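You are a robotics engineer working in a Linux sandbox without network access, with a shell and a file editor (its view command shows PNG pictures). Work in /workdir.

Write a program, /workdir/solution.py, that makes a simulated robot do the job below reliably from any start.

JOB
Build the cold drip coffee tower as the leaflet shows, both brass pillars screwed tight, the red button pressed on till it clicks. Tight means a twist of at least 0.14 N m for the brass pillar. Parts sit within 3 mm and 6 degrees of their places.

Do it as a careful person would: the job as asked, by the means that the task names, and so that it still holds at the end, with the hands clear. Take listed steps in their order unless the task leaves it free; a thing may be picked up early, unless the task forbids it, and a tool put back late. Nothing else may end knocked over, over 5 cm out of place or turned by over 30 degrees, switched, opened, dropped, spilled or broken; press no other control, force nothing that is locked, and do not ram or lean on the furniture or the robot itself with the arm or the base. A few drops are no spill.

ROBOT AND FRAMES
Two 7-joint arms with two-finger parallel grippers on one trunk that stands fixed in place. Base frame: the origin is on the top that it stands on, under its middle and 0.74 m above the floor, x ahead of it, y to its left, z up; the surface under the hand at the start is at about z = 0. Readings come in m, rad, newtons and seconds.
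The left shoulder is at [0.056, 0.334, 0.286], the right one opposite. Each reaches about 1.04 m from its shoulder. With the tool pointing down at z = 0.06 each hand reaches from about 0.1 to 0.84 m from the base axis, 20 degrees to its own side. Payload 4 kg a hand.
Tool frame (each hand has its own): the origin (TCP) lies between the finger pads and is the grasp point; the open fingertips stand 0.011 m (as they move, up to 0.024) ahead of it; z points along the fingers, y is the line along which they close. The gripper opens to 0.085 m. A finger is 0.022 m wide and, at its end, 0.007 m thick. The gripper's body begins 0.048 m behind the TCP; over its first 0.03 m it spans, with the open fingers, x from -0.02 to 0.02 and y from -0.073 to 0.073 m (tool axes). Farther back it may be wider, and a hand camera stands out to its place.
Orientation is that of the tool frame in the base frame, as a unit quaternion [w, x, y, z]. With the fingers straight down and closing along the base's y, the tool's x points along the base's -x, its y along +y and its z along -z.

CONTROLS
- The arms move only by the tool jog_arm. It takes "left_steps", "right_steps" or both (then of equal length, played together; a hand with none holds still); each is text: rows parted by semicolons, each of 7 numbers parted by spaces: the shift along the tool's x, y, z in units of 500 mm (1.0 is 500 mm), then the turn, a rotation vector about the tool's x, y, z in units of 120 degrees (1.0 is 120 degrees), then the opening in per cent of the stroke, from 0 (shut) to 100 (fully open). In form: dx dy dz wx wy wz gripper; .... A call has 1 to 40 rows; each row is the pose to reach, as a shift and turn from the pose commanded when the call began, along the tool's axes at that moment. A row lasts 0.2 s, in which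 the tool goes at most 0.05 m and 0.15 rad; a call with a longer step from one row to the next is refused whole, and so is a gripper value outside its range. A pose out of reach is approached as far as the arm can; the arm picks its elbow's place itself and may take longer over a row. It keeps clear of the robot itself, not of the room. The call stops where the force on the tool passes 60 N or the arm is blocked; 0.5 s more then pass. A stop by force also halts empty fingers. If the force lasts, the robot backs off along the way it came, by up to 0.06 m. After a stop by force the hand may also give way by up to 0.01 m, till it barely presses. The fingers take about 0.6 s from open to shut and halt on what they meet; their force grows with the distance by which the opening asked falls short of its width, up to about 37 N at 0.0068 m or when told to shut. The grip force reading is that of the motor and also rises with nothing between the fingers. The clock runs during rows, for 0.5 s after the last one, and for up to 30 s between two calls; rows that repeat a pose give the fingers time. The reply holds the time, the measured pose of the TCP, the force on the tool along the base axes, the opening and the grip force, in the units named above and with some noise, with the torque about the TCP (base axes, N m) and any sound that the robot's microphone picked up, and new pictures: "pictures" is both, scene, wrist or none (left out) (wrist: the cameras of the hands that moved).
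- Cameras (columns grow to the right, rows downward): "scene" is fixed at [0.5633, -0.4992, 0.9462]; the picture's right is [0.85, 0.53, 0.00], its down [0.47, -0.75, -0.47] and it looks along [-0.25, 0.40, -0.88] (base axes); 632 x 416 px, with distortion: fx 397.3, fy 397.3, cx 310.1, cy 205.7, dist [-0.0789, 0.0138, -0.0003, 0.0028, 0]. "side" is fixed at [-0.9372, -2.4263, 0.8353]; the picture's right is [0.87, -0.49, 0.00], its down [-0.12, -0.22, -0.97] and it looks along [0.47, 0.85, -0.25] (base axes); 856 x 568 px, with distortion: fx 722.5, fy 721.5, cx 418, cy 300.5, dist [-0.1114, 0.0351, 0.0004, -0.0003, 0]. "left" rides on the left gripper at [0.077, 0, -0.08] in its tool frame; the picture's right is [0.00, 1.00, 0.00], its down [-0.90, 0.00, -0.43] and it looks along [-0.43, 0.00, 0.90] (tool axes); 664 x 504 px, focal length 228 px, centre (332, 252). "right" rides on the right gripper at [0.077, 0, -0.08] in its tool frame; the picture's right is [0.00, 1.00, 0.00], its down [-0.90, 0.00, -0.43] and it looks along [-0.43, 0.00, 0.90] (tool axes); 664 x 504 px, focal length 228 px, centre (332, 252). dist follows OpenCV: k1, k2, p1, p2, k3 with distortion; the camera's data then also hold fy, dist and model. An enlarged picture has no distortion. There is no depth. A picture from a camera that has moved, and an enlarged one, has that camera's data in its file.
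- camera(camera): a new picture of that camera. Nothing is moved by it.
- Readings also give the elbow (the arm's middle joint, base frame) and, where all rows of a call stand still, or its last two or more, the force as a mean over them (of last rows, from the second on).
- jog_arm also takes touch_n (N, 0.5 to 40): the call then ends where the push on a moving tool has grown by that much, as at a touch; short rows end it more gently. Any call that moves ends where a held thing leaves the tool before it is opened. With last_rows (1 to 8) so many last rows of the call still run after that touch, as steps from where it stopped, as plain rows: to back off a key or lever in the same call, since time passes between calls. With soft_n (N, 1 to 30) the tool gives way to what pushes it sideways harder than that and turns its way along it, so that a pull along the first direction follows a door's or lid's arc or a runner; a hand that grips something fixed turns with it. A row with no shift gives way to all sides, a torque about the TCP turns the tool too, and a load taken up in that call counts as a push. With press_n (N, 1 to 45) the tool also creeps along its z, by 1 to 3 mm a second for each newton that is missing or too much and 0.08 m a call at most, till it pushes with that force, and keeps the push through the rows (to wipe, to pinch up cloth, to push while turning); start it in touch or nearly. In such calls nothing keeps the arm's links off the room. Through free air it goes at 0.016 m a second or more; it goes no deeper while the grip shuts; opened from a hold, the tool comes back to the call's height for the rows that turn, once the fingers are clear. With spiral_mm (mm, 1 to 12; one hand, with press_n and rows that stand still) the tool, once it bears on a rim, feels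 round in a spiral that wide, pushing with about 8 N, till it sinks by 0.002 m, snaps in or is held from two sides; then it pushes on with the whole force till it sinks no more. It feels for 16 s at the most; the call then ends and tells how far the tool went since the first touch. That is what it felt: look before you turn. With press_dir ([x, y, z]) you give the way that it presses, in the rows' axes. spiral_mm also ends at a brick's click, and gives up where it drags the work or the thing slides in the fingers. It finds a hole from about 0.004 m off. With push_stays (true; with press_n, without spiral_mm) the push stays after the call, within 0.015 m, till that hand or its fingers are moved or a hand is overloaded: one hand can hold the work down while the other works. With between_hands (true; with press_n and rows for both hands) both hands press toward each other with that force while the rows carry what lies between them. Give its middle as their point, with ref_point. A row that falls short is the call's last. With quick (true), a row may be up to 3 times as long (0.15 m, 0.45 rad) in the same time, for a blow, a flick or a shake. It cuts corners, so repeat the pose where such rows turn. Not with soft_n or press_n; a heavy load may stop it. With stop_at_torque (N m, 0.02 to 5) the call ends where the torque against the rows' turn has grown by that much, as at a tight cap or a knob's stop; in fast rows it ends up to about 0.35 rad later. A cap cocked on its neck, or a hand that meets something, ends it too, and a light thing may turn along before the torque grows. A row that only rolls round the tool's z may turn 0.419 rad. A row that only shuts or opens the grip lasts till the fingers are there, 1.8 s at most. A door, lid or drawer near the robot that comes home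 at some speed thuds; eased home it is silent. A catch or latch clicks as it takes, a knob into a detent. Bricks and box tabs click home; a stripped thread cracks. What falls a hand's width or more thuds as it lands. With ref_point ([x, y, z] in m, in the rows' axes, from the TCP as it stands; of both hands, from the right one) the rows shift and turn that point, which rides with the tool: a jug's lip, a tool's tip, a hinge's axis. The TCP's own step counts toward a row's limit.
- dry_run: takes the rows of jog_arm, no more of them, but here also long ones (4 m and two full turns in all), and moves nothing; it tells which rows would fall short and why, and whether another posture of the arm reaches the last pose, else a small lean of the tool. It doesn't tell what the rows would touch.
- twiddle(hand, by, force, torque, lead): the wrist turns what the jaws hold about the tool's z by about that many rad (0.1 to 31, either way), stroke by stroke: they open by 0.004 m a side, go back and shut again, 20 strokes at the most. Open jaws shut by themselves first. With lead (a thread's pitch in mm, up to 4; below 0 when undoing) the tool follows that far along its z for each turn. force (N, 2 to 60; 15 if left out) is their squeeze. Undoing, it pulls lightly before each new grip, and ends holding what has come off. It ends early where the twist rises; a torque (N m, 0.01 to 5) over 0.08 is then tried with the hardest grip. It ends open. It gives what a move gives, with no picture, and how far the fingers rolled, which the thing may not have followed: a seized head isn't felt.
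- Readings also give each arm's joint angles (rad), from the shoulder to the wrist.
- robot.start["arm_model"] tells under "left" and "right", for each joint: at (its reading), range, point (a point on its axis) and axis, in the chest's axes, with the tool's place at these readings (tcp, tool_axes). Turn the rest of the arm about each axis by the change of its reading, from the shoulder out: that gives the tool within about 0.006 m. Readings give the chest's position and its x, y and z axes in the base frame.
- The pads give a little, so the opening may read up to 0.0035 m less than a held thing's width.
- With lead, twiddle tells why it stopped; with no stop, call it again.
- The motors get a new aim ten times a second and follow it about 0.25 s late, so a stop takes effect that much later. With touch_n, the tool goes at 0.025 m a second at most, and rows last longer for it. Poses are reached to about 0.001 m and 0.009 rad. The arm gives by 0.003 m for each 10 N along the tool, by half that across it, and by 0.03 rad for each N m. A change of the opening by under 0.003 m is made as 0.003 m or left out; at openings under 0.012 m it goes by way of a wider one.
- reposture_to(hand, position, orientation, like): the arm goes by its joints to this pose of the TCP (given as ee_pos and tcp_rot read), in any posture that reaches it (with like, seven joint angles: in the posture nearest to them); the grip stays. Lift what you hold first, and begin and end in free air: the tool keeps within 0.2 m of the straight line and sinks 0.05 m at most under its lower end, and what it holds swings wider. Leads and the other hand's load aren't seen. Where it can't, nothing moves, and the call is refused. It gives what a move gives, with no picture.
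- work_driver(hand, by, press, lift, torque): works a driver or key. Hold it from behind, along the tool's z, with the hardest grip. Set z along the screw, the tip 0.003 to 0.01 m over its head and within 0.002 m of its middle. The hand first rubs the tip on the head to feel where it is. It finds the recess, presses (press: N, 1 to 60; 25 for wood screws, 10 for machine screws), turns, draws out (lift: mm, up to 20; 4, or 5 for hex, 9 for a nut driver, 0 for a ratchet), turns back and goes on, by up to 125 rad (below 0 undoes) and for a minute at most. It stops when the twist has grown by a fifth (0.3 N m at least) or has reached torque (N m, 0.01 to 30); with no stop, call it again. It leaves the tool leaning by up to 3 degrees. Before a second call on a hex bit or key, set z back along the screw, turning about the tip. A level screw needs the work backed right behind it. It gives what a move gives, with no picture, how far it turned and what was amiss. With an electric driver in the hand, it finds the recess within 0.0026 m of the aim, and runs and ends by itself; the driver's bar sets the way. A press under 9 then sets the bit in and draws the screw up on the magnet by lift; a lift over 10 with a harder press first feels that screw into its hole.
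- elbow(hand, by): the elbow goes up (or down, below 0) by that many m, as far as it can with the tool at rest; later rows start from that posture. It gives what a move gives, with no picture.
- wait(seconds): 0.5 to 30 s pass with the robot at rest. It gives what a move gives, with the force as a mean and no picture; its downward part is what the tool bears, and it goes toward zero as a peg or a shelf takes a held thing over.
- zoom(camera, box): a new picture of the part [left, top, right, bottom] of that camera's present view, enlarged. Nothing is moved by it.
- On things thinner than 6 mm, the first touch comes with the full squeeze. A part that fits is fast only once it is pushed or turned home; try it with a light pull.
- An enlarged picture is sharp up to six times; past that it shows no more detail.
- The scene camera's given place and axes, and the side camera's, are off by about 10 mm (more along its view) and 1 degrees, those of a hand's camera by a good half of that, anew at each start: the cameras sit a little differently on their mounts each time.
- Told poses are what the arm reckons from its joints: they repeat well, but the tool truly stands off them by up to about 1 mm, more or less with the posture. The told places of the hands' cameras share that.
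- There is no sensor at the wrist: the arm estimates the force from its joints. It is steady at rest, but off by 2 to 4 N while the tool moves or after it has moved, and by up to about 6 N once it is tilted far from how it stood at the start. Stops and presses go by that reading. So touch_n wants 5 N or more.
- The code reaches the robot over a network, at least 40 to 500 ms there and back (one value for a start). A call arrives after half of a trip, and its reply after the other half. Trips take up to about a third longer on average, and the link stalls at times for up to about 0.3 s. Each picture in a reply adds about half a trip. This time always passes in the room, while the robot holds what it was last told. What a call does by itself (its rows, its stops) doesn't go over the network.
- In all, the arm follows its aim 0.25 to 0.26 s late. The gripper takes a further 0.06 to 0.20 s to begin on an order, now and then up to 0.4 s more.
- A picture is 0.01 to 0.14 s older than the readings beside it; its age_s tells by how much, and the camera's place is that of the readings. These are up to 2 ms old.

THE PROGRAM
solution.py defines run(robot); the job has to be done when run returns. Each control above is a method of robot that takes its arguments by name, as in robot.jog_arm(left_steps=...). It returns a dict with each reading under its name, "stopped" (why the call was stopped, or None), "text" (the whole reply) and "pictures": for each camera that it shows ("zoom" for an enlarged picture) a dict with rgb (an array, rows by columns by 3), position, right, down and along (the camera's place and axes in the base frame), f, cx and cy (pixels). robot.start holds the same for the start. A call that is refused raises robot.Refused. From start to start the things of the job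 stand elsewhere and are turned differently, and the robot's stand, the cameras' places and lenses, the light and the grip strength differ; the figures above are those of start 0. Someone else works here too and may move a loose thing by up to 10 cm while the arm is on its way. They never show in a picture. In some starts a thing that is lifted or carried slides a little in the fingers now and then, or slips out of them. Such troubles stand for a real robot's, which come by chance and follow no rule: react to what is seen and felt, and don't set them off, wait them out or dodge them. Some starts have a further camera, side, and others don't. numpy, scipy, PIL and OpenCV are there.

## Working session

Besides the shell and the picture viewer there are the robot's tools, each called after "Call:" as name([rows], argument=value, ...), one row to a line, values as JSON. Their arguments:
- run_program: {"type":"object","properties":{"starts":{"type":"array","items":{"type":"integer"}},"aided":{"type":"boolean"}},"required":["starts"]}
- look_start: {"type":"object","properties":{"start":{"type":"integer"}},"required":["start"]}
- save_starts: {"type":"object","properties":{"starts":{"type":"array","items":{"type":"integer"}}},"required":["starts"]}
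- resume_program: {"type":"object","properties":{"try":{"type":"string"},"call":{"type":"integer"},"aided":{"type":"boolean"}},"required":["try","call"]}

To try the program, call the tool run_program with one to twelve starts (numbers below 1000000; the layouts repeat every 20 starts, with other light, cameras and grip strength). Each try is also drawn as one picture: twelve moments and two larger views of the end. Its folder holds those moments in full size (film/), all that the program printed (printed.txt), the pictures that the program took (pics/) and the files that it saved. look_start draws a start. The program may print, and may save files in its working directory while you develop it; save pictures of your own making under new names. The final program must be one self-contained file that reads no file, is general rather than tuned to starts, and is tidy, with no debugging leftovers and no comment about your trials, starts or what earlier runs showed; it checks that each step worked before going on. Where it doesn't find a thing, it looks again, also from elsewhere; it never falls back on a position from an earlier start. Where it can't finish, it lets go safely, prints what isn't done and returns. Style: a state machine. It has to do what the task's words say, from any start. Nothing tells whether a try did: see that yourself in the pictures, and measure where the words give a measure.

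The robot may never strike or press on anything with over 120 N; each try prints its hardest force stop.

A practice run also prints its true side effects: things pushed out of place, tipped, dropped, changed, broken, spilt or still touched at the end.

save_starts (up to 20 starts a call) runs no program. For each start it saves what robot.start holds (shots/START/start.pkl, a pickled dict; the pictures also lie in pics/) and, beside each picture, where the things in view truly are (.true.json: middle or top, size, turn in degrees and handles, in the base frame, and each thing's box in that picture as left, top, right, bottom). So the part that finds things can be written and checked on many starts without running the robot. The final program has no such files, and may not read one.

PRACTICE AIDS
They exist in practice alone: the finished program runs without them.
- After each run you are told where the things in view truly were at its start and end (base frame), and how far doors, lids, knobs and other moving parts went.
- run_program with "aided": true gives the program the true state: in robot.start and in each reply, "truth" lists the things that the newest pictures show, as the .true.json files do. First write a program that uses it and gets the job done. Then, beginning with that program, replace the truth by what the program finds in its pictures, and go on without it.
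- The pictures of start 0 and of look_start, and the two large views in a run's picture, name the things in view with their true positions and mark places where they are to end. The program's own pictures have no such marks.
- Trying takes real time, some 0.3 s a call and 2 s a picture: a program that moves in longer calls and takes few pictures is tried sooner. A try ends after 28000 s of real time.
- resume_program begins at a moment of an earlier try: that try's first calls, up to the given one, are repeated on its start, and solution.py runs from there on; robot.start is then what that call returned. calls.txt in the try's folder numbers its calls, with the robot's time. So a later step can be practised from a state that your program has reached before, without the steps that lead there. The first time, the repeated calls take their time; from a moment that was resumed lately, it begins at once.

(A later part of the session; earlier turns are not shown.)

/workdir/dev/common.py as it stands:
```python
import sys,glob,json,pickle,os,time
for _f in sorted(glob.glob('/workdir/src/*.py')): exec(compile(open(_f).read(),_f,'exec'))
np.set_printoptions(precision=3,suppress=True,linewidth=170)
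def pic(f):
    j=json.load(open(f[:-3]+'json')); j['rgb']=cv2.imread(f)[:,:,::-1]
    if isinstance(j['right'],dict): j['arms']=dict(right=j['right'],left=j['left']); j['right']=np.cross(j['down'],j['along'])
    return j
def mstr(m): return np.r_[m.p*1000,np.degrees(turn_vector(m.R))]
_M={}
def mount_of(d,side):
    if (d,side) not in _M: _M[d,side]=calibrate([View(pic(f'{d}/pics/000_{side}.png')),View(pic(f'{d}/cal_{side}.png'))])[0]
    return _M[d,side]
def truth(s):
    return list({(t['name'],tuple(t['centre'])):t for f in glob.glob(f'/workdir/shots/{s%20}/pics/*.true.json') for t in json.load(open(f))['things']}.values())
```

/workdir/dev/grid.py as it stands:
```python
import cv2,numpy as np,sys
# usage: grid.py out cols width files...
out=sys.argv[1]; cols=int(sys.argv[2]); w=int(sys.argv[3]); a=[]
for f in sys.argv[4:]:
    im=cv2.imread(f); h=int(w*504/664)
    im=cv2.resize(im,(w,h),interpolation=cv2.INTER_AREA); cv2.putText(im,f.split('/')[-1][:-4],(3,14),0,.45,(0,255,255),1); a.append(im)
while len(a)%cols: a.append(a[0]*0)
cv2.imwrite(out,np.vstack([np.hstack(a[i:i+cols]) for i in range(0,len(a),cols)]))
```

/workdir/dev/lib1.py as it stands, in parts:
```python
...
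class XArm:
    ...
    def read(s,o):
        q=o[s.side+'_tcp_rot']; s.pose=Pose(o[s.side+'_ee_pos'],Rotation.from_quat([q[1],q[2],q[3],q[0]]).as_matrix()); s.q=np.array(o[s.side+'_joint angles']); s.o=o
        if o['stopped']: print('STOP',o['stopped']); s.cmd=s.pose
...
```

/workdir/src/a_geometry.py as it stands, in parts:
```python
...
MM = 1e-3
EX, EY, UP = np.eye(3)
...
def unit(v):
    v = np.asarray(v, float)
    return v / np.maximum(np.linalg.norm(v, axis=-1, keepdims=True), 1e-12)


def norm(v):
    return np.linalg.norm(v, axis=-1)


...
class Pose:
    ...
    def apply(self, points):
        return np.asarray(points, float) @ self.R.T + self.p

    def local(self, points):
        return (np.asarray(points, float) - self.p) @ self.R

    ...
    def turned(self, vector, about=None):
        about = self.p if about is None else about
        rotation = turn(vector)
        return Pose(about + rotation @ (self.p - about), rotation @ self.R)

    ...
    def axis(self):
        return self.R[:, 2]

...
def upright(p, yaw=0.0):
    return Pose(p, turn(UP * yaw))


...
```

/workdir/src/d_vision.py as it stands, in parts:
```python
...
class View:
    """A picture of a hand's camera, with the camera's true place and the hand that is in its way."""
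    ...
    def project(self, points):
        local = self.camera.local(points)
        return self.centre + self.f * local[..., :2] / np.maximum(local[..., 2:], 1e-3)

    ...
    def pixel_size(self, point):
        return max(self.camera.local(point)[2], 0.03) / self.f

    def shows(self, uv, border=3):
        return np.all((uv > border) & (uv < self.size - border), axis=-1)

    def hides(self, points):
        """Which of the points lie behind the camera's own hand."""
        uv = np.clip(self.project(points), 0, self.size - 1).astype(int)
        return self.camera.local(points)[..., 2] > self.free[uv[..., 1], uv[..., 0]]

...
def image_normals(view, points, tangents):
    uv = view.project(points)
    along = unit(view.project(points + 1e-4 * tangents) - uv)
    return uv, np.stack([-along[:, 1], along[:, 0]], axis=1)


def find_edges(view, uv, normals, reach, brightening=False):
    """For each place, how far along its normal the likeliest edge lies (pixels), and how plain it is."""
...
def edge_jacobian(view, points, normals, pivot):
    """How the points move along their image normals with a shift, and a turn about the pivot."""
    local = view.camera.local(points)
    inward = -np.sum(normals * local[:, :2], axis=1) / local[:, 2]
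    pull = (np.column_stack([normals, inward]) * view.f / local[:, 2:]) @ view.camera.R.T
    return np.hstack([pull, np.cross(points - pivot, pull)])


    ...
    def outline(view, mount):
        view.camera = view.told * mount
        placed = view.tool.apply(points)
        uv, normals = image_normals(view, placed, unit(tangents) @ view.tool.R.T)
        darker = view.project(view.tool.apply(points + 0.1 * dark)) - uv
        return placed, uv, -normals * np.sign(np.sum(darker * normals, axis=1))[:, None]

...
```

Call:
run_program(starts=[0,2], aided=true)

```text
start 0: the program crashed; ended at 51 s after 41 calls; force stops 0; side effects: none; picture: runs/009_start0/film.png
truly, at the start (base frame, m): drip tower base middle [0.299, 0.06, 0.061], turned -89.0 degrees; cork coaster middle [0.288, 0.214, 0.021], turned -93.0 degrees; glass carafe middle [0.324, -0.148, 0.036], turned 165.0 degrees; carafe collar middle [0.322, -0.285, 0.015], turned -98.0 degrees; walnut deck middle [0.363, 0.37, 0.02], turned -93.0 degrees; walnut deck middle [0.452, 0.364, 0.02], turned -93.0 degrees; pillar finial middle [0.383, 0.263, 0.019], turned 13.0 degrees; pillar finial middle [0.389, 0.095, 0.011], turned 179.0 degrees; amber coffee chamber middle [0.2, -0.205, 0.026], turned 171.0 degrees; stem filter middle [0.401, -0.239, 0.03], turned -169.0 degrees; drip spreader middle [0.452, -0.006, 0.007], turned -125.0 degrees; drip valve seat middle [0.563, -0.327, 0.02], turned 154.0 degrees; valve rod middle [0.415, -0.337, 0.05], turned -90.0 degrees; blue water tank middle [0.21, -0.325, 0.023], turned -58.0 degrees; tank lid middle [0.163, -0.103, 0.01], turned 24.0 degrees; brass pillar middle [0.45, 0.244, 0.051], turned -93.0 degrees
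truly, at the end (base frame, m): drip tower base middle [0.299, 0.06, 0.061], turned -89.0 degrees; cork coaster middle [0.288, 0.214, 0.021], turned -93.0 degrees; glass carafe middle [0.324, -0.148, 0.036], turned 165.0 degrees; carafe collar middle [0.322, -0.285, 0.015], turned -98.0 degrees; walnut deck middle [0.363, 0.37, 0.02], turned -93.0 degrees; walnut deck middle [0.452, 0.364, 0.02], turned -93.0 degrees; pillar finial middle [0.383, 0.263, 0.019], turned 13.0 degrees; pillar finial middle [0.389, 0.095, 0.011], turned 179.0 degrees; amber coffee chamber middle [0.2, -0.205, 0.026], turned 171.0 degrees; stem filter middle [0.401, -0.239, 0.03], turned -169.0 degrees; drip spreader middle [0.452, -0.006, 0.007], turned -125.0 degrees; drip valve seat middle [0.563, -0.327, 0.02], turned 154.0 degrees; valve rod middle [0.415, -0.337, 0.05], turned -90.0 degrees; blue water tank middle [0.21, -0.325, 0.023], turned -58.0 degrees; tank lid middle [0.163, -0.103, 0.01], turned 24.0 degrees; brass pillar middle [0.45, 0.244, 0.051], turned -93.0 degrees
{'name': 'drip tower base', 'centre': [0.299, 0.06, 0.061], 'size': [0.16, 0.09, 0.121], 'yaw': -89.0, 'tilt': 0, 'foot_top_z': [0.0, 0.121]}
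Traceback (most recent call last):
  File "solution.py", line 262, in run
    A.path([p[0],p[1],.22],yaw,lean); A.path(p,yaw,lean)
    ~~~~~~^^^^^^^^^^^^^^^^^^^^^^^^^^
  File "solution.py", line 229, in path
    o=s.r.jog_arm(**{s.side+'_steps':txt},**kw); s.cmd=part[-1]; s.read(o)
Refused: row 1 steps farther than a row can; nothing moved

start 2: the program crashed; ended at 42 s after 41 calls; force stops 0; side effects: none; picture: runs/009_start2/film.png
truly, at the start (base frame, m): drip tower base middle [0.189, 0.051, 0.061], turned 2.0 degrees; cork coaster middle [0.181, 0.209, 0.021], turned -89.0 degrees; glass carafe middle [0.083, -0.099, 0.028], turned -94.0 degrees; carafe collar middle [0.513, -0.304, 0.007], turned -132.0 degrees; walnut deck middle [0.242, 0.37, 0.02], turned -89.0 degrees; walnut deck middle [0.332, 0.372, 0.02], turned -89.0 degrees; pillar finial middle [0.265, 0.251, 0.019], turned -89.0 degrees; pillar finial middle [0.183, 0.384, 0.019], turned 156.0 degrees; amber coffee chamber middle [0.346, -0.012, 0.026], turned 117.0 degrees; stem filter middle [0.295, -0.187, 0.03], turned -90.0 degrees; drip spreader middle [0.363, -0.162, 0.015], turned 104.0 degrees; drip valve seat middle [0.259, -0.279, 0.028], turned 144.0 degrees; valve rod middle [0.315, -0.337, 0.05], turned -90.0 degrees; blue water tank middle [0.119, -0.22, 0.023], turned -158.0 degrees; tank lid middle [0.375, -0.381, 0.015], turned 101.0 degrees; brass pillar middle [0.34, 0.253, 0.051], turned -89.0 degrees
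truly, at the end (base frame, m): drip tower base middle [0.189, 0.051, 0.061], turned 2.0 degrees; cork coaster middle [0.181, 0.209, 0.021], turned -89.0 degrees; glass carafe middle [0.083, -0.099, 0.028], turned -94.0 degrees; carafe collar middle [0.513, -0.304, 0.007], turned -132.0 degrees; walnut deck middle [0.242, 0.37, 0.02], turned -89.0 degrees; walnut deck middle [0.332, 0.372, 0.02], turned -89.0 degrees; pillar finial middle [0.265, 0.251, 0.019], turned -89.0 degrees; pillar finial middle [0.183, 0.384, 0.019], turned 156.0 degrees; amber coffee chamber middle [0.346, -0.012, 0.026], turned 117.0 degrees; stem filter middle [0.295, -0.187, 0.03], turned -90.0 degrees; drip spreader middle [0.363, -0.162, 0.015], turned 104.0 degrees; drip valve seat middle [0.259, -0.279, 0.028], turned 144.0 degrees; valve rod middle [0.315, -0.337, 0.05], turned -90.0 degrees; blue water tank middle [0.119, -0.22, 0.023], turned -158.0 degrees; tank lid middle [0.375, -0.381, 0.015], turned 101.0 degrees; brass pillar middle [0.34, 0.253, 0.051], turned -89.0 degrees
{'name': 'drip tower base', 'centre': [0.189, 0.051, 0.061], 'size': [0.16, 0.09, 0.121], 'yaw': 2.0, 'tilt': 0, 'foot_top_z': [0.0, 0.121]}
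Traceback (most recent call last):
  File "solution.py", line 262, in run
    A.path([p[0],p[1],.22],yaw,lean); A.path(p,yaw,lean)
    ~~~~~~^^^^^^^^^^^^^^^^^^^^^^^^^^
  File "solution.py", line 229, in path
    o=s.r.jog_arm(**{s.side+'_steps':txt},**kw); s.cmd=part[-1]; s.read(o)
Refused: row 1 steps farther than a row can; nothing moved
```

```bash
cd /workdir; python3 dev/grid.py dev/t.png 3 664 runs/009_start0/right{0,1,4,5}{a,r,s}.png
```

```text
(no output)
```

View /workdir/dev/t.png

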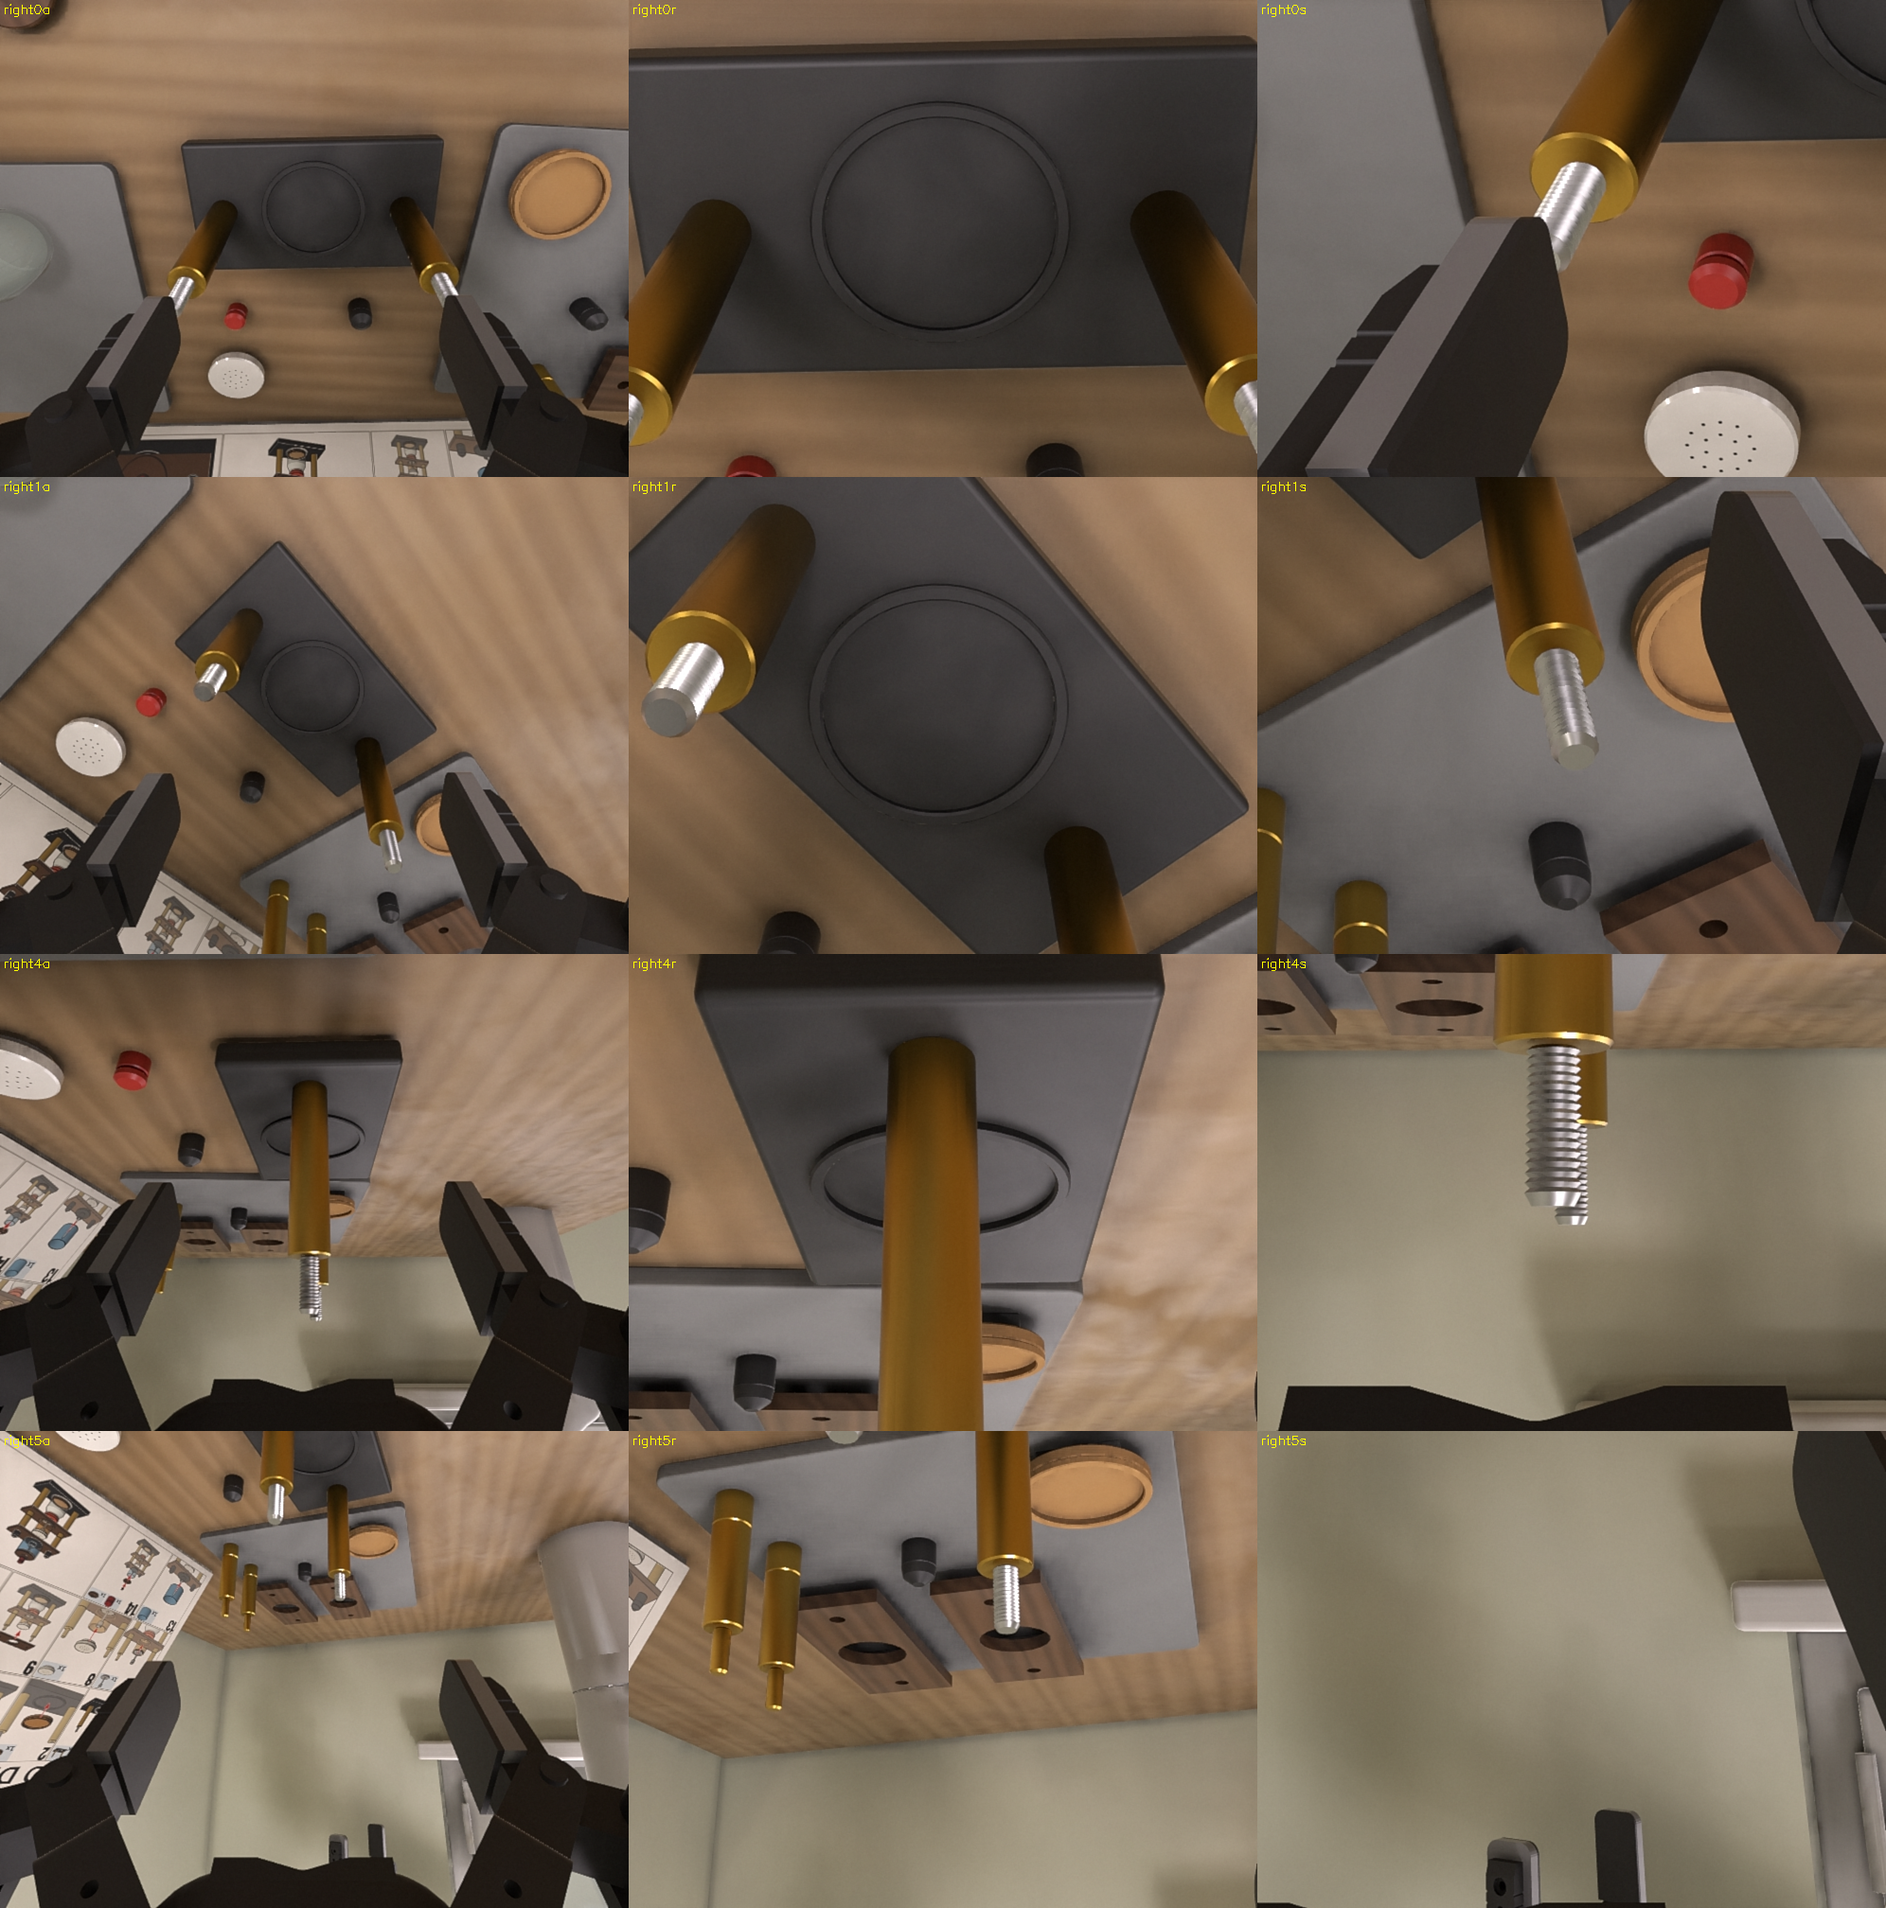

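```bash
cd /workdir; python3 dev/grid.py dev/t.png 4 498 runs/007_start0/carafe_{look,own}.png runs/008_start2/chamber_{look,own}.png runs/007_start16/{tank,seat,lid}_{look,own}.png runs/007_start3/{coaster,pillar,deck}_{look,own}.png runs/008_start0/{filter,rod}_{look,own}.png
```

```text
(no output)
```

View /workdir/dev/t.png

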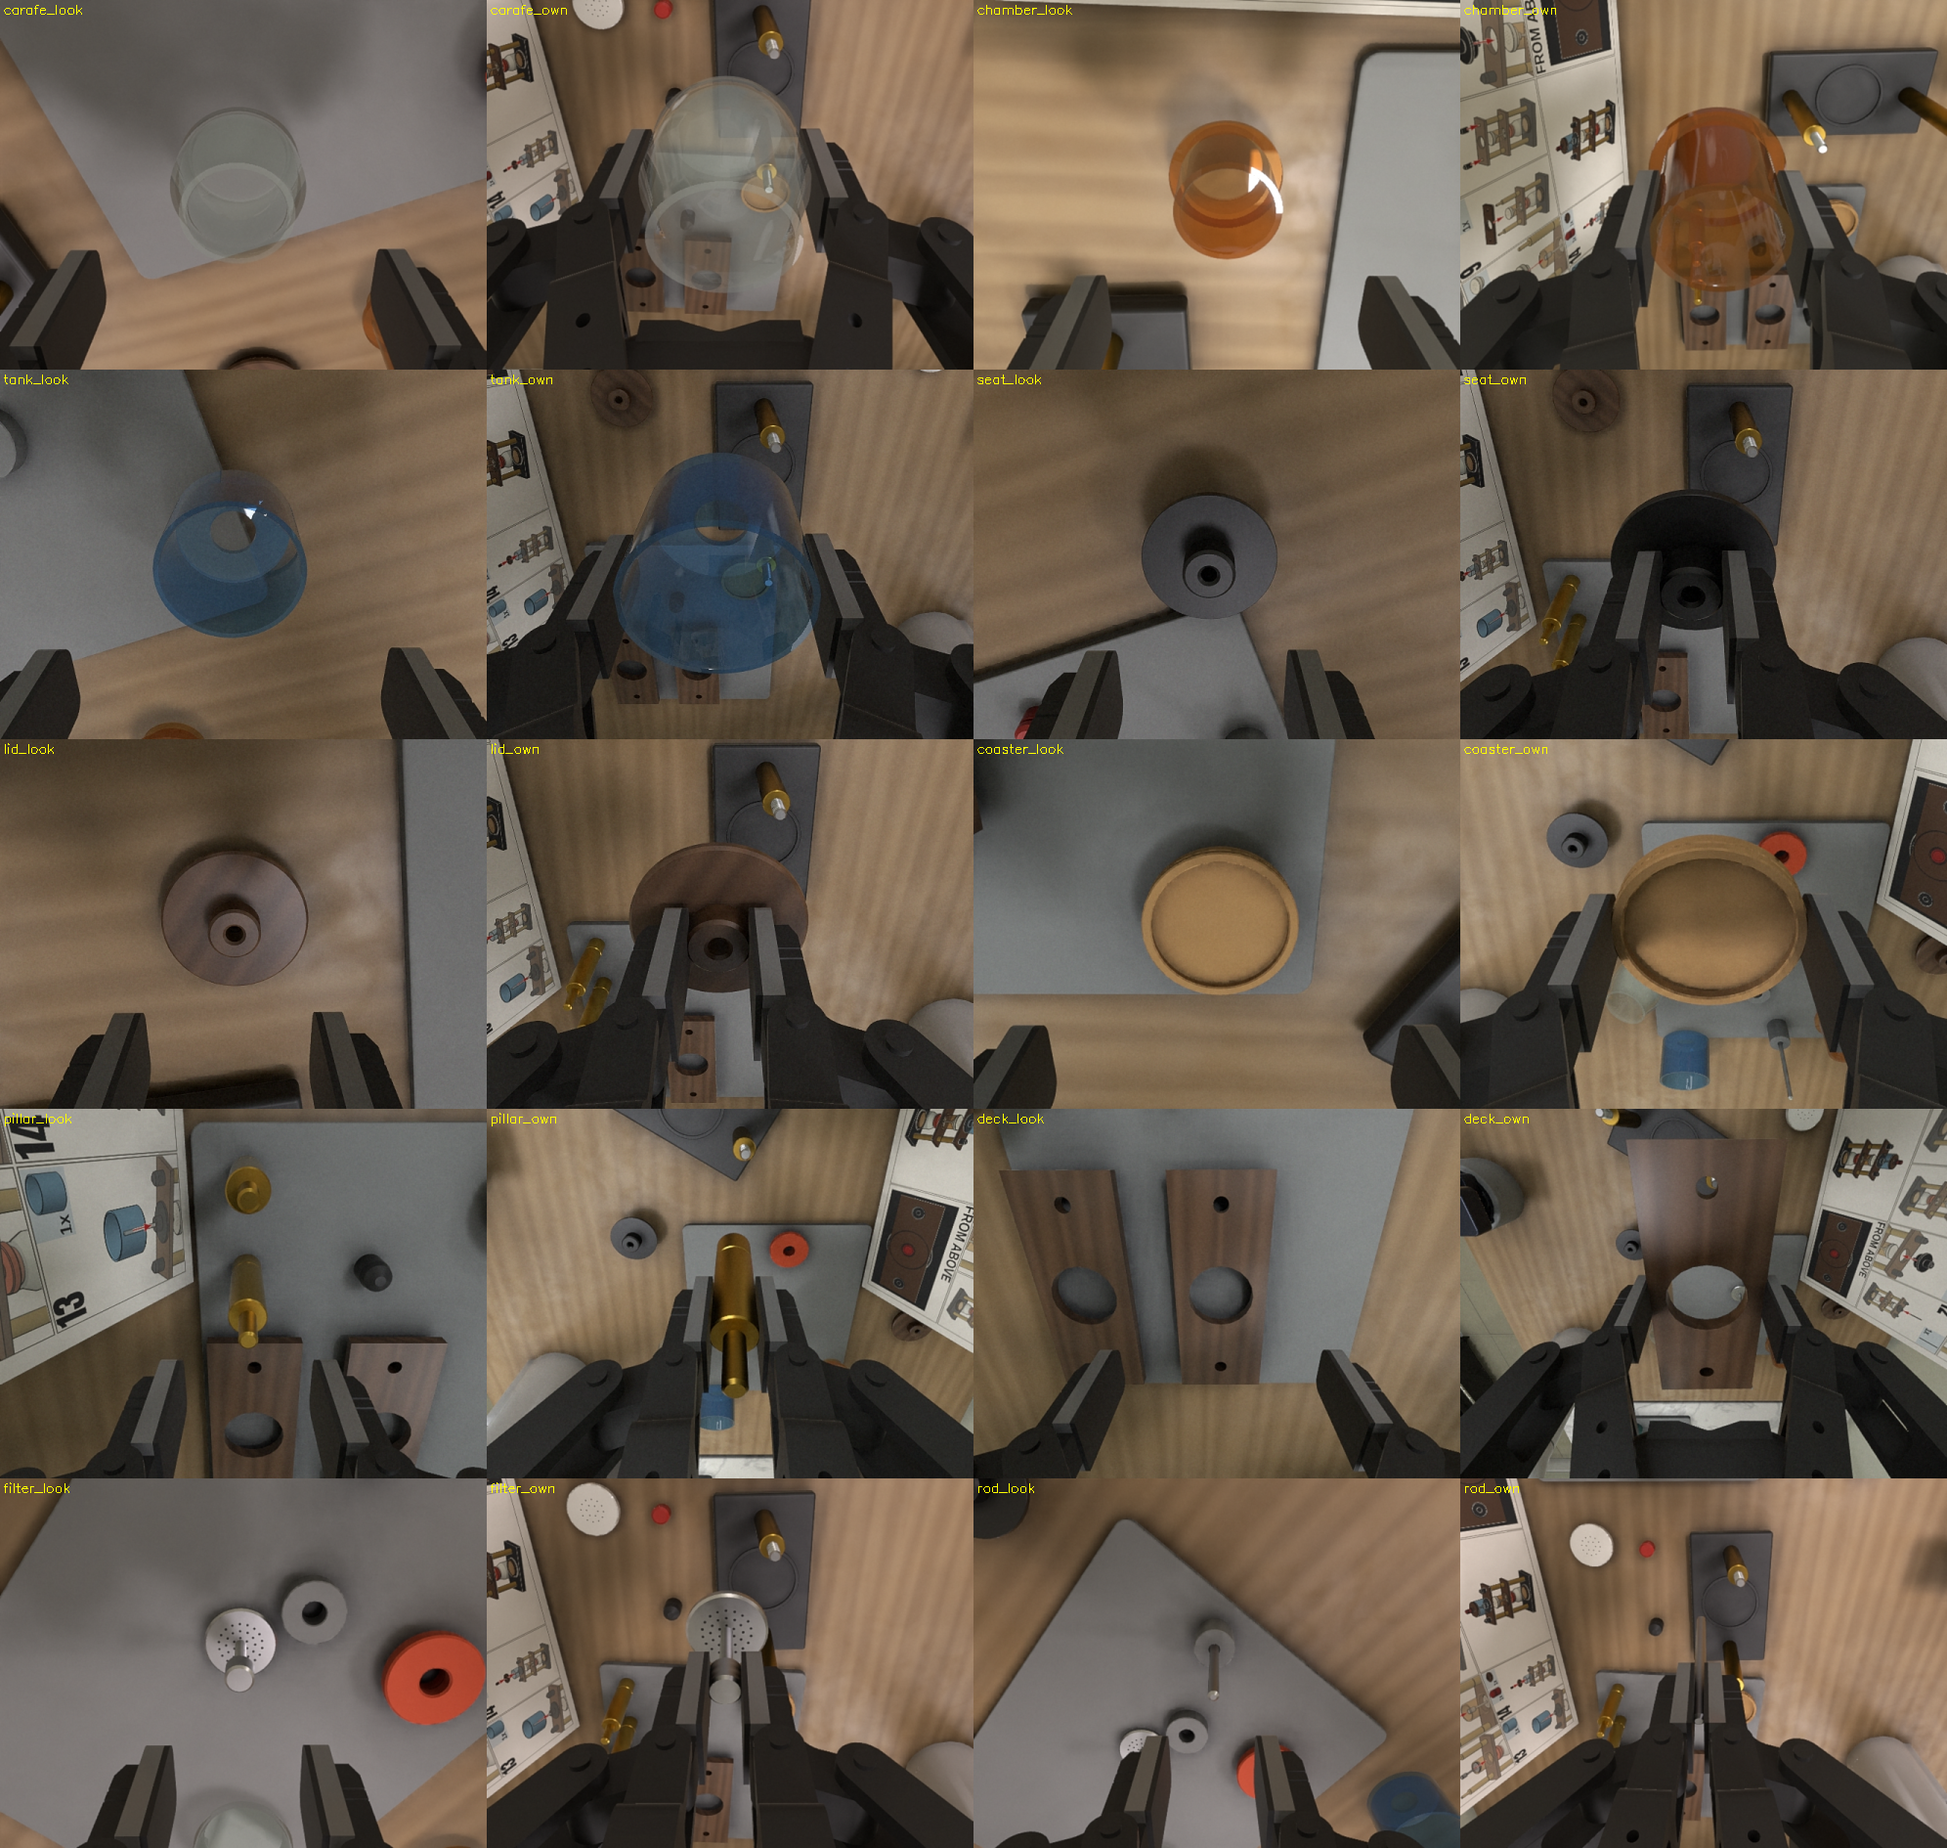

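```bash
cd /workdir; cat > src/c_shapes.py <<'EOF'


# -------------------------------------------------------------------- shapes

FULL_OPENING = 0.0853


def finger_reach(opening):
    """How far the finger tips stand ahead of the TCP."""
    return 0.0105 + np.sqrt(0.0575 ** 2 - (0.037 - (FULL_OPENING - opening) / 2) ** 2) - 0.044


def gripper_blocks(opening):
    """Convex blocks (as corners in the tool frame) that cover the gripper as its camera sees it."""
    y, z = opening / 2 / MM, finger_reach(opening) / MM
    slabs = [(11.6, [(y - 0.3, z), (y + 7.2, z), (y + 7.2, z - 38), (y - 0.3, z - 38)]),
             (8.5, [(y + 6, z - 5), (y + 14.5, z - 7), (y + 14.5, z - 40), (y + 6, z - 40)]),
             (14.5, [(y + 0.5, z - 36), (y + 15, z - 33), (y + 34, z - 48), (y + 0.5, z - 48)]),
             (20.5, [(y + 0.5, z - 47), (y + 36, z - 47), (y + 36, z - 62), (40, -90), (5, -90)])]
    blocks = [[(x, side * b, c) for x in (-half, half) for b, c in corners]
              for half, corners in slabs for side in (1, -1)]
    blocks.append([(x, b, c) for x, c in ((-12, -47), (12, -47), (38, -72), (-38, -72)) for b in (-32, 32)])
    return [np.array(block) * MM for block in blocks]


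def swept(flat, angles):
    """Points or directions given as (radial, axial), swung round the z axis by the angles."""
    flat, angles = np.broadcast_arrays(np.asarray(flat, float), np.asarray(angles, float)[..., None])
    angles = angles[..., 0]
    return np.stack([flat[..., 0] * np.cos(angles), flat[..., 0] * np.sin(angles), flat[..., 1]], axis=-1)


def spread(length, spacing, least=1):
    """Evenly spaced shares (0 to 1) of a length."""
    count = max(least, int(round(length / spacing)))
    return (np.arange(count) + 0.5) / count


class Lathe:
    """A turned surface: its outline is a run of radius, height (mm) with the material on its left."""

    def __init__(self, *outline, at=0):
        self.outline = np.reshape(outline, (-1, 2)) * MM
        self.at = EX * at * MM
        self.starts, self.runs = self.outline[:-1], np.diff(self.outline, axis=0)
        self.normals = unit(self.runs[:, ::-1] * [1, -1])

    def creases(self):
        """Along the sharp edges: point, tangent and the normals of the two faces that meet there."""
        for corner, before, after in zip(self.starts[1:], self.normals, self.normals[1:]):
            if before @ after < 0.95:
                angles = 2 * np.pi * spread(corner[0] + 0.012, 0.001)
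                yield np.stack([swept(corner, angles) + self.at, swept((1, 0), angles + np.pi / 2),
                                swept(before, angles), swept(after, angles)], axis=1)

    def limbs(self, eye):
        """The same along the lines where the round faces turn away from the eye."""
        x, y, z = eye - self.at
        for start, run, normal in zip(self.starts, self.runs, self.normals):
            if normal[0] < 0.3 or norm(run) < 0.003:
                continue
            cosine = (start[0] - normal[1] * (z - start[1]) / normal[0]) / max(np.hypot(x, y), 1e-6)
            if abs(cosine) < 0.97:
                angles = np.arctan2(y, x) + np.arccos(cosine) * np.array([[1], [-1]])
                points = swept(start + spread(norm(run), 0.003)[:, None] * run, angles) + self.at
                rows = np.broadcast_arrays(points, swept(unit(run), angles), *[swept(normal, angles)] * 2)
                yield np.stack(rows, axis=2).reshape(-1, 4, 3)

    def faces(self):
        """Points all over the surface, with their normals."""
        for start, run, normal in zip(self.starts, self.runs, self.normals):
            for share in spread(norm(run), 0.005, least=int(norm(run) > 0.002)):
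                place = start + share * run
                angles = 2 * np.pi * spread(2 * np.pi * place[0], 0.005, least=6)
                yield np.stack([swept(place, angles) + self.at, swept(normal, angles)], axis=1)

    def blocks(self, points, eye):
        """Whether the surface lies between each of the points and the eye."""
        p, d = (points - self.at).T[:, :, None], (eye - points).T[:, :, None]
        (r, z), (dr, dz) = self.starts.T, self.runs.T
        u, v = r * dz + (p[2] - z) * dr, d[2] * dr
        a = (d[0] ** 2 + d[1] ** 2) * dz ** 2 - v ** 2 + 1e-30
        b = (p[0] * d[0] + p[1] * d[1]) * dz ** 2 - u * v
        gap = (u * d[0] - v * p[0]) ** 2 + (u * d[1] - v * p[1]) ** 2 - (dz * (p[0] * d[1] - p[1] * d[0])) ** 2
        hit = np.zeros(gap.shape, bool)
        for sign in (1, -1):
            t = (sign * dz * np.sqrt(np.abs(gap)) - b) / a
            x, y, height = p + np.clip(t, 0, 1) * d
            along = ((np.hypot(x, y) - r) * dr + (height - z) * dz) / (dr ** 2 + dz ** 2)
            hit |= (gap >= 0) & (t > 0) & (t < 1) & (along >= 0) & (along <= 1)
        return hit.any(axis=1)


class Slab:
    """A board, given in mm, with round holes (place along it, radius)."""

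    def __init__(self, length, width, thickness, holes=()):
        self.half = np.array([length, width, thickness]) * MM / 2
        self.middle = UP * self.half[2]
        self.holes = np.reshape(holes, (-1, 2)) * MM

    def creases(self):
        for along, a, b in ((EX, EY, UP), (EY, UP, EX), (UP, EX, EY)):
            shares = 2 * spread(2 * along @ self.half, 0.006) - 1
            for first, second in ((a, b), (b, -a), (-a, -b), (-b, a)):
                points = self.middle + (first + second + shares[:, None] * along) * self.half
                yield np.stack(np.broadcast_arrays(points, along, first, second), axis=1)
        top = 2 * self.half[2] / MM
        for at, r in self.holes / MM:
            yield from Lathe(r + 1, top, r, top, r, 0, r + 1, 0, at=at).creases()

    def limbs(self, eye):
        return ()

    def faces(self):
        for normal, a, b in ((EX, EY, UP), (EY, UP, EX), (UP, EX, EY)):
            s, t = (2 * spread(2 * axis @ self.half, 0.007) - 1 for axis in (a, b))
            grid = (s[:, None, None] * a + t[:, None] * b).reshape(-1, 3)
            for side in (normal, -normal):
                points = self.middle + (grid + side) * self.half
                yield np.stack(np.broadcast_arrays(points[~self._in_hole(points).any(axis=1)], side), axis=1)

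    def blocks(self, points, eye):
        d = eye - points + 1e-12
        ends = (self.middle + self.half * [[[1]], [[-1]]] - points) / d
        enter, leave = np.maximum(ends.min(axis=0).max(axis=1), 0), np.minimum(ends.max(axis=0).min(axis=1), 1)
        through = self._in_hole(points + enter[:, None] * d) & self._in_hole(points + leave[:, None] * d)
        return (enter < leave) & ~through.any(axis=1)

    def _in_hole(self, points):
        return np.hypot(points[:, :1] - self.holes[:, 0], points[:, 1:2]) < self.holes[:, 1]


class Shape:
    """The form of a thing in its own frame: z up from the middle of its underside."""

    def __init__(self, *bodies, clear=False):
        self.bodies, self.clear = bodies, clear
        self.creases = np.concatenate([rows for body in bodies for rows in body.creases()])
        self.faces = np.concatenate([rows for body in bodies for rows in body.faces()])
        self.points = np.concatenate([self.creases[:, 0], self.faces[:, 0]])
        self.height = self.points[:, 2].max()
        self.radius = norm(self.points[:, :2]).max()
        self.middle = UP * self.height / 2
        self.size = norm(self.points - self.middle).max()
        self.round = isinstance(bodies[0], Lathe)

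    def blocks(self, points, eye):
        return np.any([body.blocks(points, eye) for body in self.bodies], axis=0)

    def edges(self, eye):
        """The edges that the eye sees: points, tangents, outward directions and how surely each shows."""
        rows = np.concatenate([self.creases] + [rows for body in self.bodies for rows in body.limbs(eye)])
        points, tangents, first, second = rows.transpose(1, 0, 2)
        outward = unit(first + second)
        facing = np.sum(rows[:, 2:] * unit(eye - points)[:, None], axis=2)
        bend = np.sum(first * second, axis=1)
        weights = np.where(facing.min(axis=1) < 1e-3, 1.0, np.where(bend < 0.3, 0.5, 0.25))
        hidden = self.blocks(points + 0.15 * MM * outward, eye)
        weights = np.where(hidden, 0.25 * (self.clear & (bend < 0.3)), weights)
        return [a[weights > 0] for a in (points, tangents, outward, weights)]

    def skin(self, eye):
        """Points on the faces that the eye sees."""
        points, normals = self.faces.transpose(1, 0, 2)
        points = (points + 0.15 * MM * normals)[np.sum(normals * unit(eye - points), axis=1) > 0.3]
        return points[~self.blocks(points, eye)]
EOF
cat > src/c_sparts.py <<'EOF'


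SPAN = 55
SHAPES = {
    "base": Shape(Slab(160, 90, 14), Lathe(33, 14, 33, 17, 30, 17, 30, 14),
                  *[Lathe(9, 14, 9, 96.4, 8.4, 97, 3.8, 97, 3.8, 119.5, 3, 121, 0, 121, at=x) for x in (-SPAN, SPAN)]),
    "coaster": Shape(Lathe(0, 0, 28, 0, 29, 1, 29, 9, 25.5, 9, 25.5, 6, 0, 6)),
    "carafe": Shape(Lathe(0, 0, 24.5, 0, 24.5, 5, 28, 8, 28, 38, 20.5, 50, 20.5, 56, 18, 56, 18, 50, 25.5, 38, 25.5, 9,
                          22, 4, 0, 4), clear=True),
    "collar": Shape(Lathe(12, 0, 17.5, 0, 17.5, 6, 23, 6, 23, 14, 7, 14, 7, 0, 12, 0)),
    "deck": Shape(Slab(152, 60, 8, [(0, 21.5), (-SPAN, 4.7), (SPAN, 4.7)])),
    "pillar": Shape(Lathe(0, 18, 4.2, 18, 4.2, 0, 9, 0, 9, 66.5, 8.4, 67.1, 3.9, 67.1, 3.9, 85.8, 3, 87, 0, 87)),
    "chamber": Shape(Lathe(0, 0, 18.5, 0, 20.2, 2, 20.2, 14, 26, 14, 26, 18, 21, 18, 21, 52, 18, 52, 18, 4, 0, 4), clear=True),
    "filter": Shape(Lathe(0, 0, 17, 0, 17, 3.5, 2.5, 3.5, 2.5, 33, 6, 33, 5.6, 44, 0, 44)),
    "spreader": Shape(Lathe(0, 0, 17.2, 0, 17.2, 6, 23, 6, 23, 14, 0, 14)),
    "finial": Shape(Lathe(0, 14, 4.3, 14, 4.3, 0, 9, 0, 9, 13.5, 8.1, 19, 3, 23, 0, 23)),
    "seat": Shape(Lathe(0, 0, 5, 0, 5, 11, 20.5, 11, 20.5, 22, 27, 22, 27, 26, 9.8, 26, 9.3, 40, 4.5, 40, 3.2, 38.5, 3.2, 20, 0, 20)),
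    "rod": Shape(Lathe(0, 0, 2.6, 0, 2.6, 85, 0, 85)),
    "tank": Shape(Lathe(20, 0, 27, 0, 29, 2, 29, 46, 26.7, 46, 26.7, 4, 10.5, 4, 10.5, 0, 20, 0), clear=True),
    "lid": Shape(Lathe(12, 0, 26, 0, 26, 7, 29, 7, 29, 11, 9.8, 11, 9.4, 20.5, 4.5, 20.5, 3.5, 19.5, 3.5, 0, 12, 0)),
    "button": Shape(Lathe(0, 10, 2.8, 10, 2.8, 0, 8, 0, 8, 9, 6.5, 10.2, 7.3, 11.5, 7.3, 14.5, 5.7, 16, 0, 16)),
}
EOF
cat > src/e_fit.py <<'EOF'


# ------------------------------------------------------------- fitting shapes

class Thing:
    """A shape at a pose."""

    def __init__(self, kind, pose):
        self.kind, self.shape, self.pose = kind, SHAPES[kind], pose

    @property
    def middle(self):
        return self.pose.apply(self.shape.middle)

    def at(self, pose):
        return Thing(self.kind, pose)

    def covers(self, points, eye):
        """Which of the points this thing hides from the eye."""
        rays, middle = eye - points, self.middle - points
        along = np.clip(np.sum(middle * rays, axis=1) / np.sum(rays * rays, axis=1), 0, 1)
        near = norm(middle - along[:, None] * rays) < self.shape.size
        if near.any():
            near[near] = self.shape.blocks(self.pose.local(points[near]), self.pose.local(eye))
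        return near


def in_sight(view, points, others):
    """For each point: 1 in plain sight, less behind glass, 0 where it is hidden or out of the picture."""
    sight = 1.0 * (view.shows(view.project(points)) & ~view.hides(points))
    for other in others:
        sight[other.covers(points, view.camera.p)] *= 0.2 * other.shape.clear
    return sight


def seen_edges(view, thing, others=()):
    """The thing's edges that the view should show, in the thing's frame: points, tangents, weights."""
    points, tangents, outward, weights = thing.shape.edges(thing.pose.local(view.camera.p))
    weights = weights * in_sight(view, thing.pose.apply(points + 0.3 * MM * outward), others)
    return points[weights > 0], tangents[weights > 0], weights[weights > 0]


def fit(thing, views, leeway, others=(), reach=0.003):
    """The pose near the thing's own in which its edges lie on those of the pictures.

    The leeway's columns are the moves (shift, then turn about the origin) that the pose is likely off by.
    """
    pose, moved = thing.pose, np.zeros(leeway.shape[1])
    pixels = [view.pixel_size(thing.middle) for view in views]
    finest = max(1.3 * min(pixels), 0.3 * MM)
    for width in np.append(np.geomspace(max(reach, finest), finest, 5), finest):
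        A, b = np.eye(len(moved)), -moved
        for view, pixel in zip(views, pixels):
            points, tangents, weights = seen_edges(view, thing.at(pose), others)
            if len(points) < 4:
                continue
            points, span = pose.apply(points), max(width / pixel, 1.3)
            uv, normals = image_normals(view, points, tangents @ pose.R.T)
            found, plain = find_edges(view, uv, normals, span)
            J = edge_jacobian(view, points, normals, pose.p) @ leeway
            noise = np.hypot(0.5 * span, 0.3 * MM / pixel)
            step = np.zeros(len(moved))
            for _ in range(3):
                trust = weights * plain / (1 + ((found - J @ step) / (0.4 * span)) ** 2) / noise ** 2
                here = J.T @ (J * trust[:, None]), J.T @ (trust * found)
                step = np.linalg.solve(np.eye(len(moved)) + here[0], here[1] - moved)
            A, b = A + here[0], b + here[1]
        moved = moved + np.linalg.solve(A, b)
        change = leeway @ moved
        pose = thing.pose.turned(change[3:]).moved(change[:3])
    return pose


def leeway_of(shift, tilt, spin=0.0, axes=np.eye(3)):
    """The leeway of a pose: shifts (m) along the axes, turns (rad) about the first two and the third."""
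    return np.kron(np.eye(2), axes) * np.concatenate([np.broadcast_to(shift, 3), np.broadcast_to(tilt, 2), [spin]])
EOF
cat >> dev/common.py <<'EOF'
def overlay(v,things,others=(),gam=.7,k=1):
    im=(255*(v.rgb/255)**gam).astype(np.uint8)[:,:,::-1].copy()
    if k!=1: im=cv2.resize(im,None,fx=k,fy=k,interpolation=cv2.INTER_CUBIC)
    for t in things:
        p,_,w=seen_edges(v,t,[o for o in others if o is not t])
        for (a,b),ww in zip(v.project(t.pose.apply(p))*k-.5,w):
            cv2.circle(im,(int(a*16),int(b*16)),14,(0,255,0) if ww>.9 else (255,255,0) if ww>.4 else (255,0,255),-1,cv2.LINE_AA,4)
    return im
def sheet(ims,cols,out='/workdir/dev/t.png'):
    ims=list(ims)
    while len(ims)%cols: ims.append(ims[0]*0)
    cv2.imwrite(out,np.vstack([np.hstack(ims[i:i+cols]) for i in range(0,len(ims),cols)]))
def pstr(p): return f'{p.p*1000} tilt {np.degrees(p.axis[:2])} yaw {np.degrees(p.yaw):.2f}'
EOF
cat > dev/t_base.py <<'EOF'
exec(open('dev/common.py').read())
for d,c,yaw in(('runs/009_start0',[.299,.06,0],-89),('runs/009_start2',[.189,.051,0],2)):
    m=mount_of(d,'right'); print(mstr(m))
    V={f[-6:-4]:View(pic(f),m) for f in sorted(glob.glob(d+'/right[0-4]?.png'))}
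    t=Thing('base',upright(c,np.radians(yaw))); L=leeway_of([.005,.005,.003],.0,.03)
    t0=time.time(); t.pose=fit(t,list(V.values()),L); print(pstr(t.pose),time.time()-t0)
    for i in '01234': print(i,pstr(fit(t,[V[i+'a']],L)),'|',pstr(fit(t,[V[i+'r'],V[i+'s']],L)))
    if d[-1]=='0': sheet([overlay(V[k],[t]) for k in('0a','0r','0s','1a','1r','1s','4a','4r','4s')],3)
EOF
python3 dev/t_base.py
```

```text
[ 2.567  0.69  -8.984 -0.458 -0.369  0.289]
[297.932  60.21    1.286] tilt [0. 0.] yaw -88.99 0.36354827880859375
0 [296.632  59.784   1.846] tilt [0. 0.] yaw -88.90 | [295.253  60.926   6.629] tilt [0. 0.] yaw -89.10
1 [297.68   60.316   1.782] tilt [0. 0.] yaw -88.99 | [297.939  60.414   2.169] tilt [0. 0.] yaw -88.05
2 [297.374  62.215   3.201] tilt [0. 0.] yaw -90.64 | [297.272  62.181   3.875] tilt [0. 0.] yaw -90.39
3 [297.56   61.455   0.412] tilt [0. 0.] yaw -89.22 | [297.883  59.162   2.339] tilt [0. 0.] yaw -88.85
4 [298.008  60.738   0.917] tilt [0. 0.] yaw -89.01 | [298.029  59.908   1.025] tilt [0. 0.] yaw -89.11
[-5.253 -0.423  1.428  0.146  0.007 -0.15 ]
[189.011  51.195   1.947] tilt [0. 0.] yaw 1.52 0.3596339225769043
0 [190.627  51.327   1.931] tilt [0. 0.] yaw 1.11 | [186.981  50.816   4.984] tilt [0. 0.] yaw 1.17
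1 [189.593  51.098   3.273] tilt [0. 0.] yaw 0.52 | [188.943  50.656   4.653] tilt [0. 0.] yaw -0.62
2 [186.938  52.012   4.48 ] tilt [0. 0.] yaw 2.89 | [186.813  52.768   6.042] tilt [0. 0.] yaw 2.54
3 [188.422  50.099   2.881] tilt [0. 0.] yaw 3.09 | [189.465  51.1     3.604] tilt [0. 0.] yaw 1.42
4 [188.938  51.746   1.133] tilt [0. 0.] yaw 1.14 | [189.178  51.609   1.591] tilt [0. 0.] yaw 1.66
```

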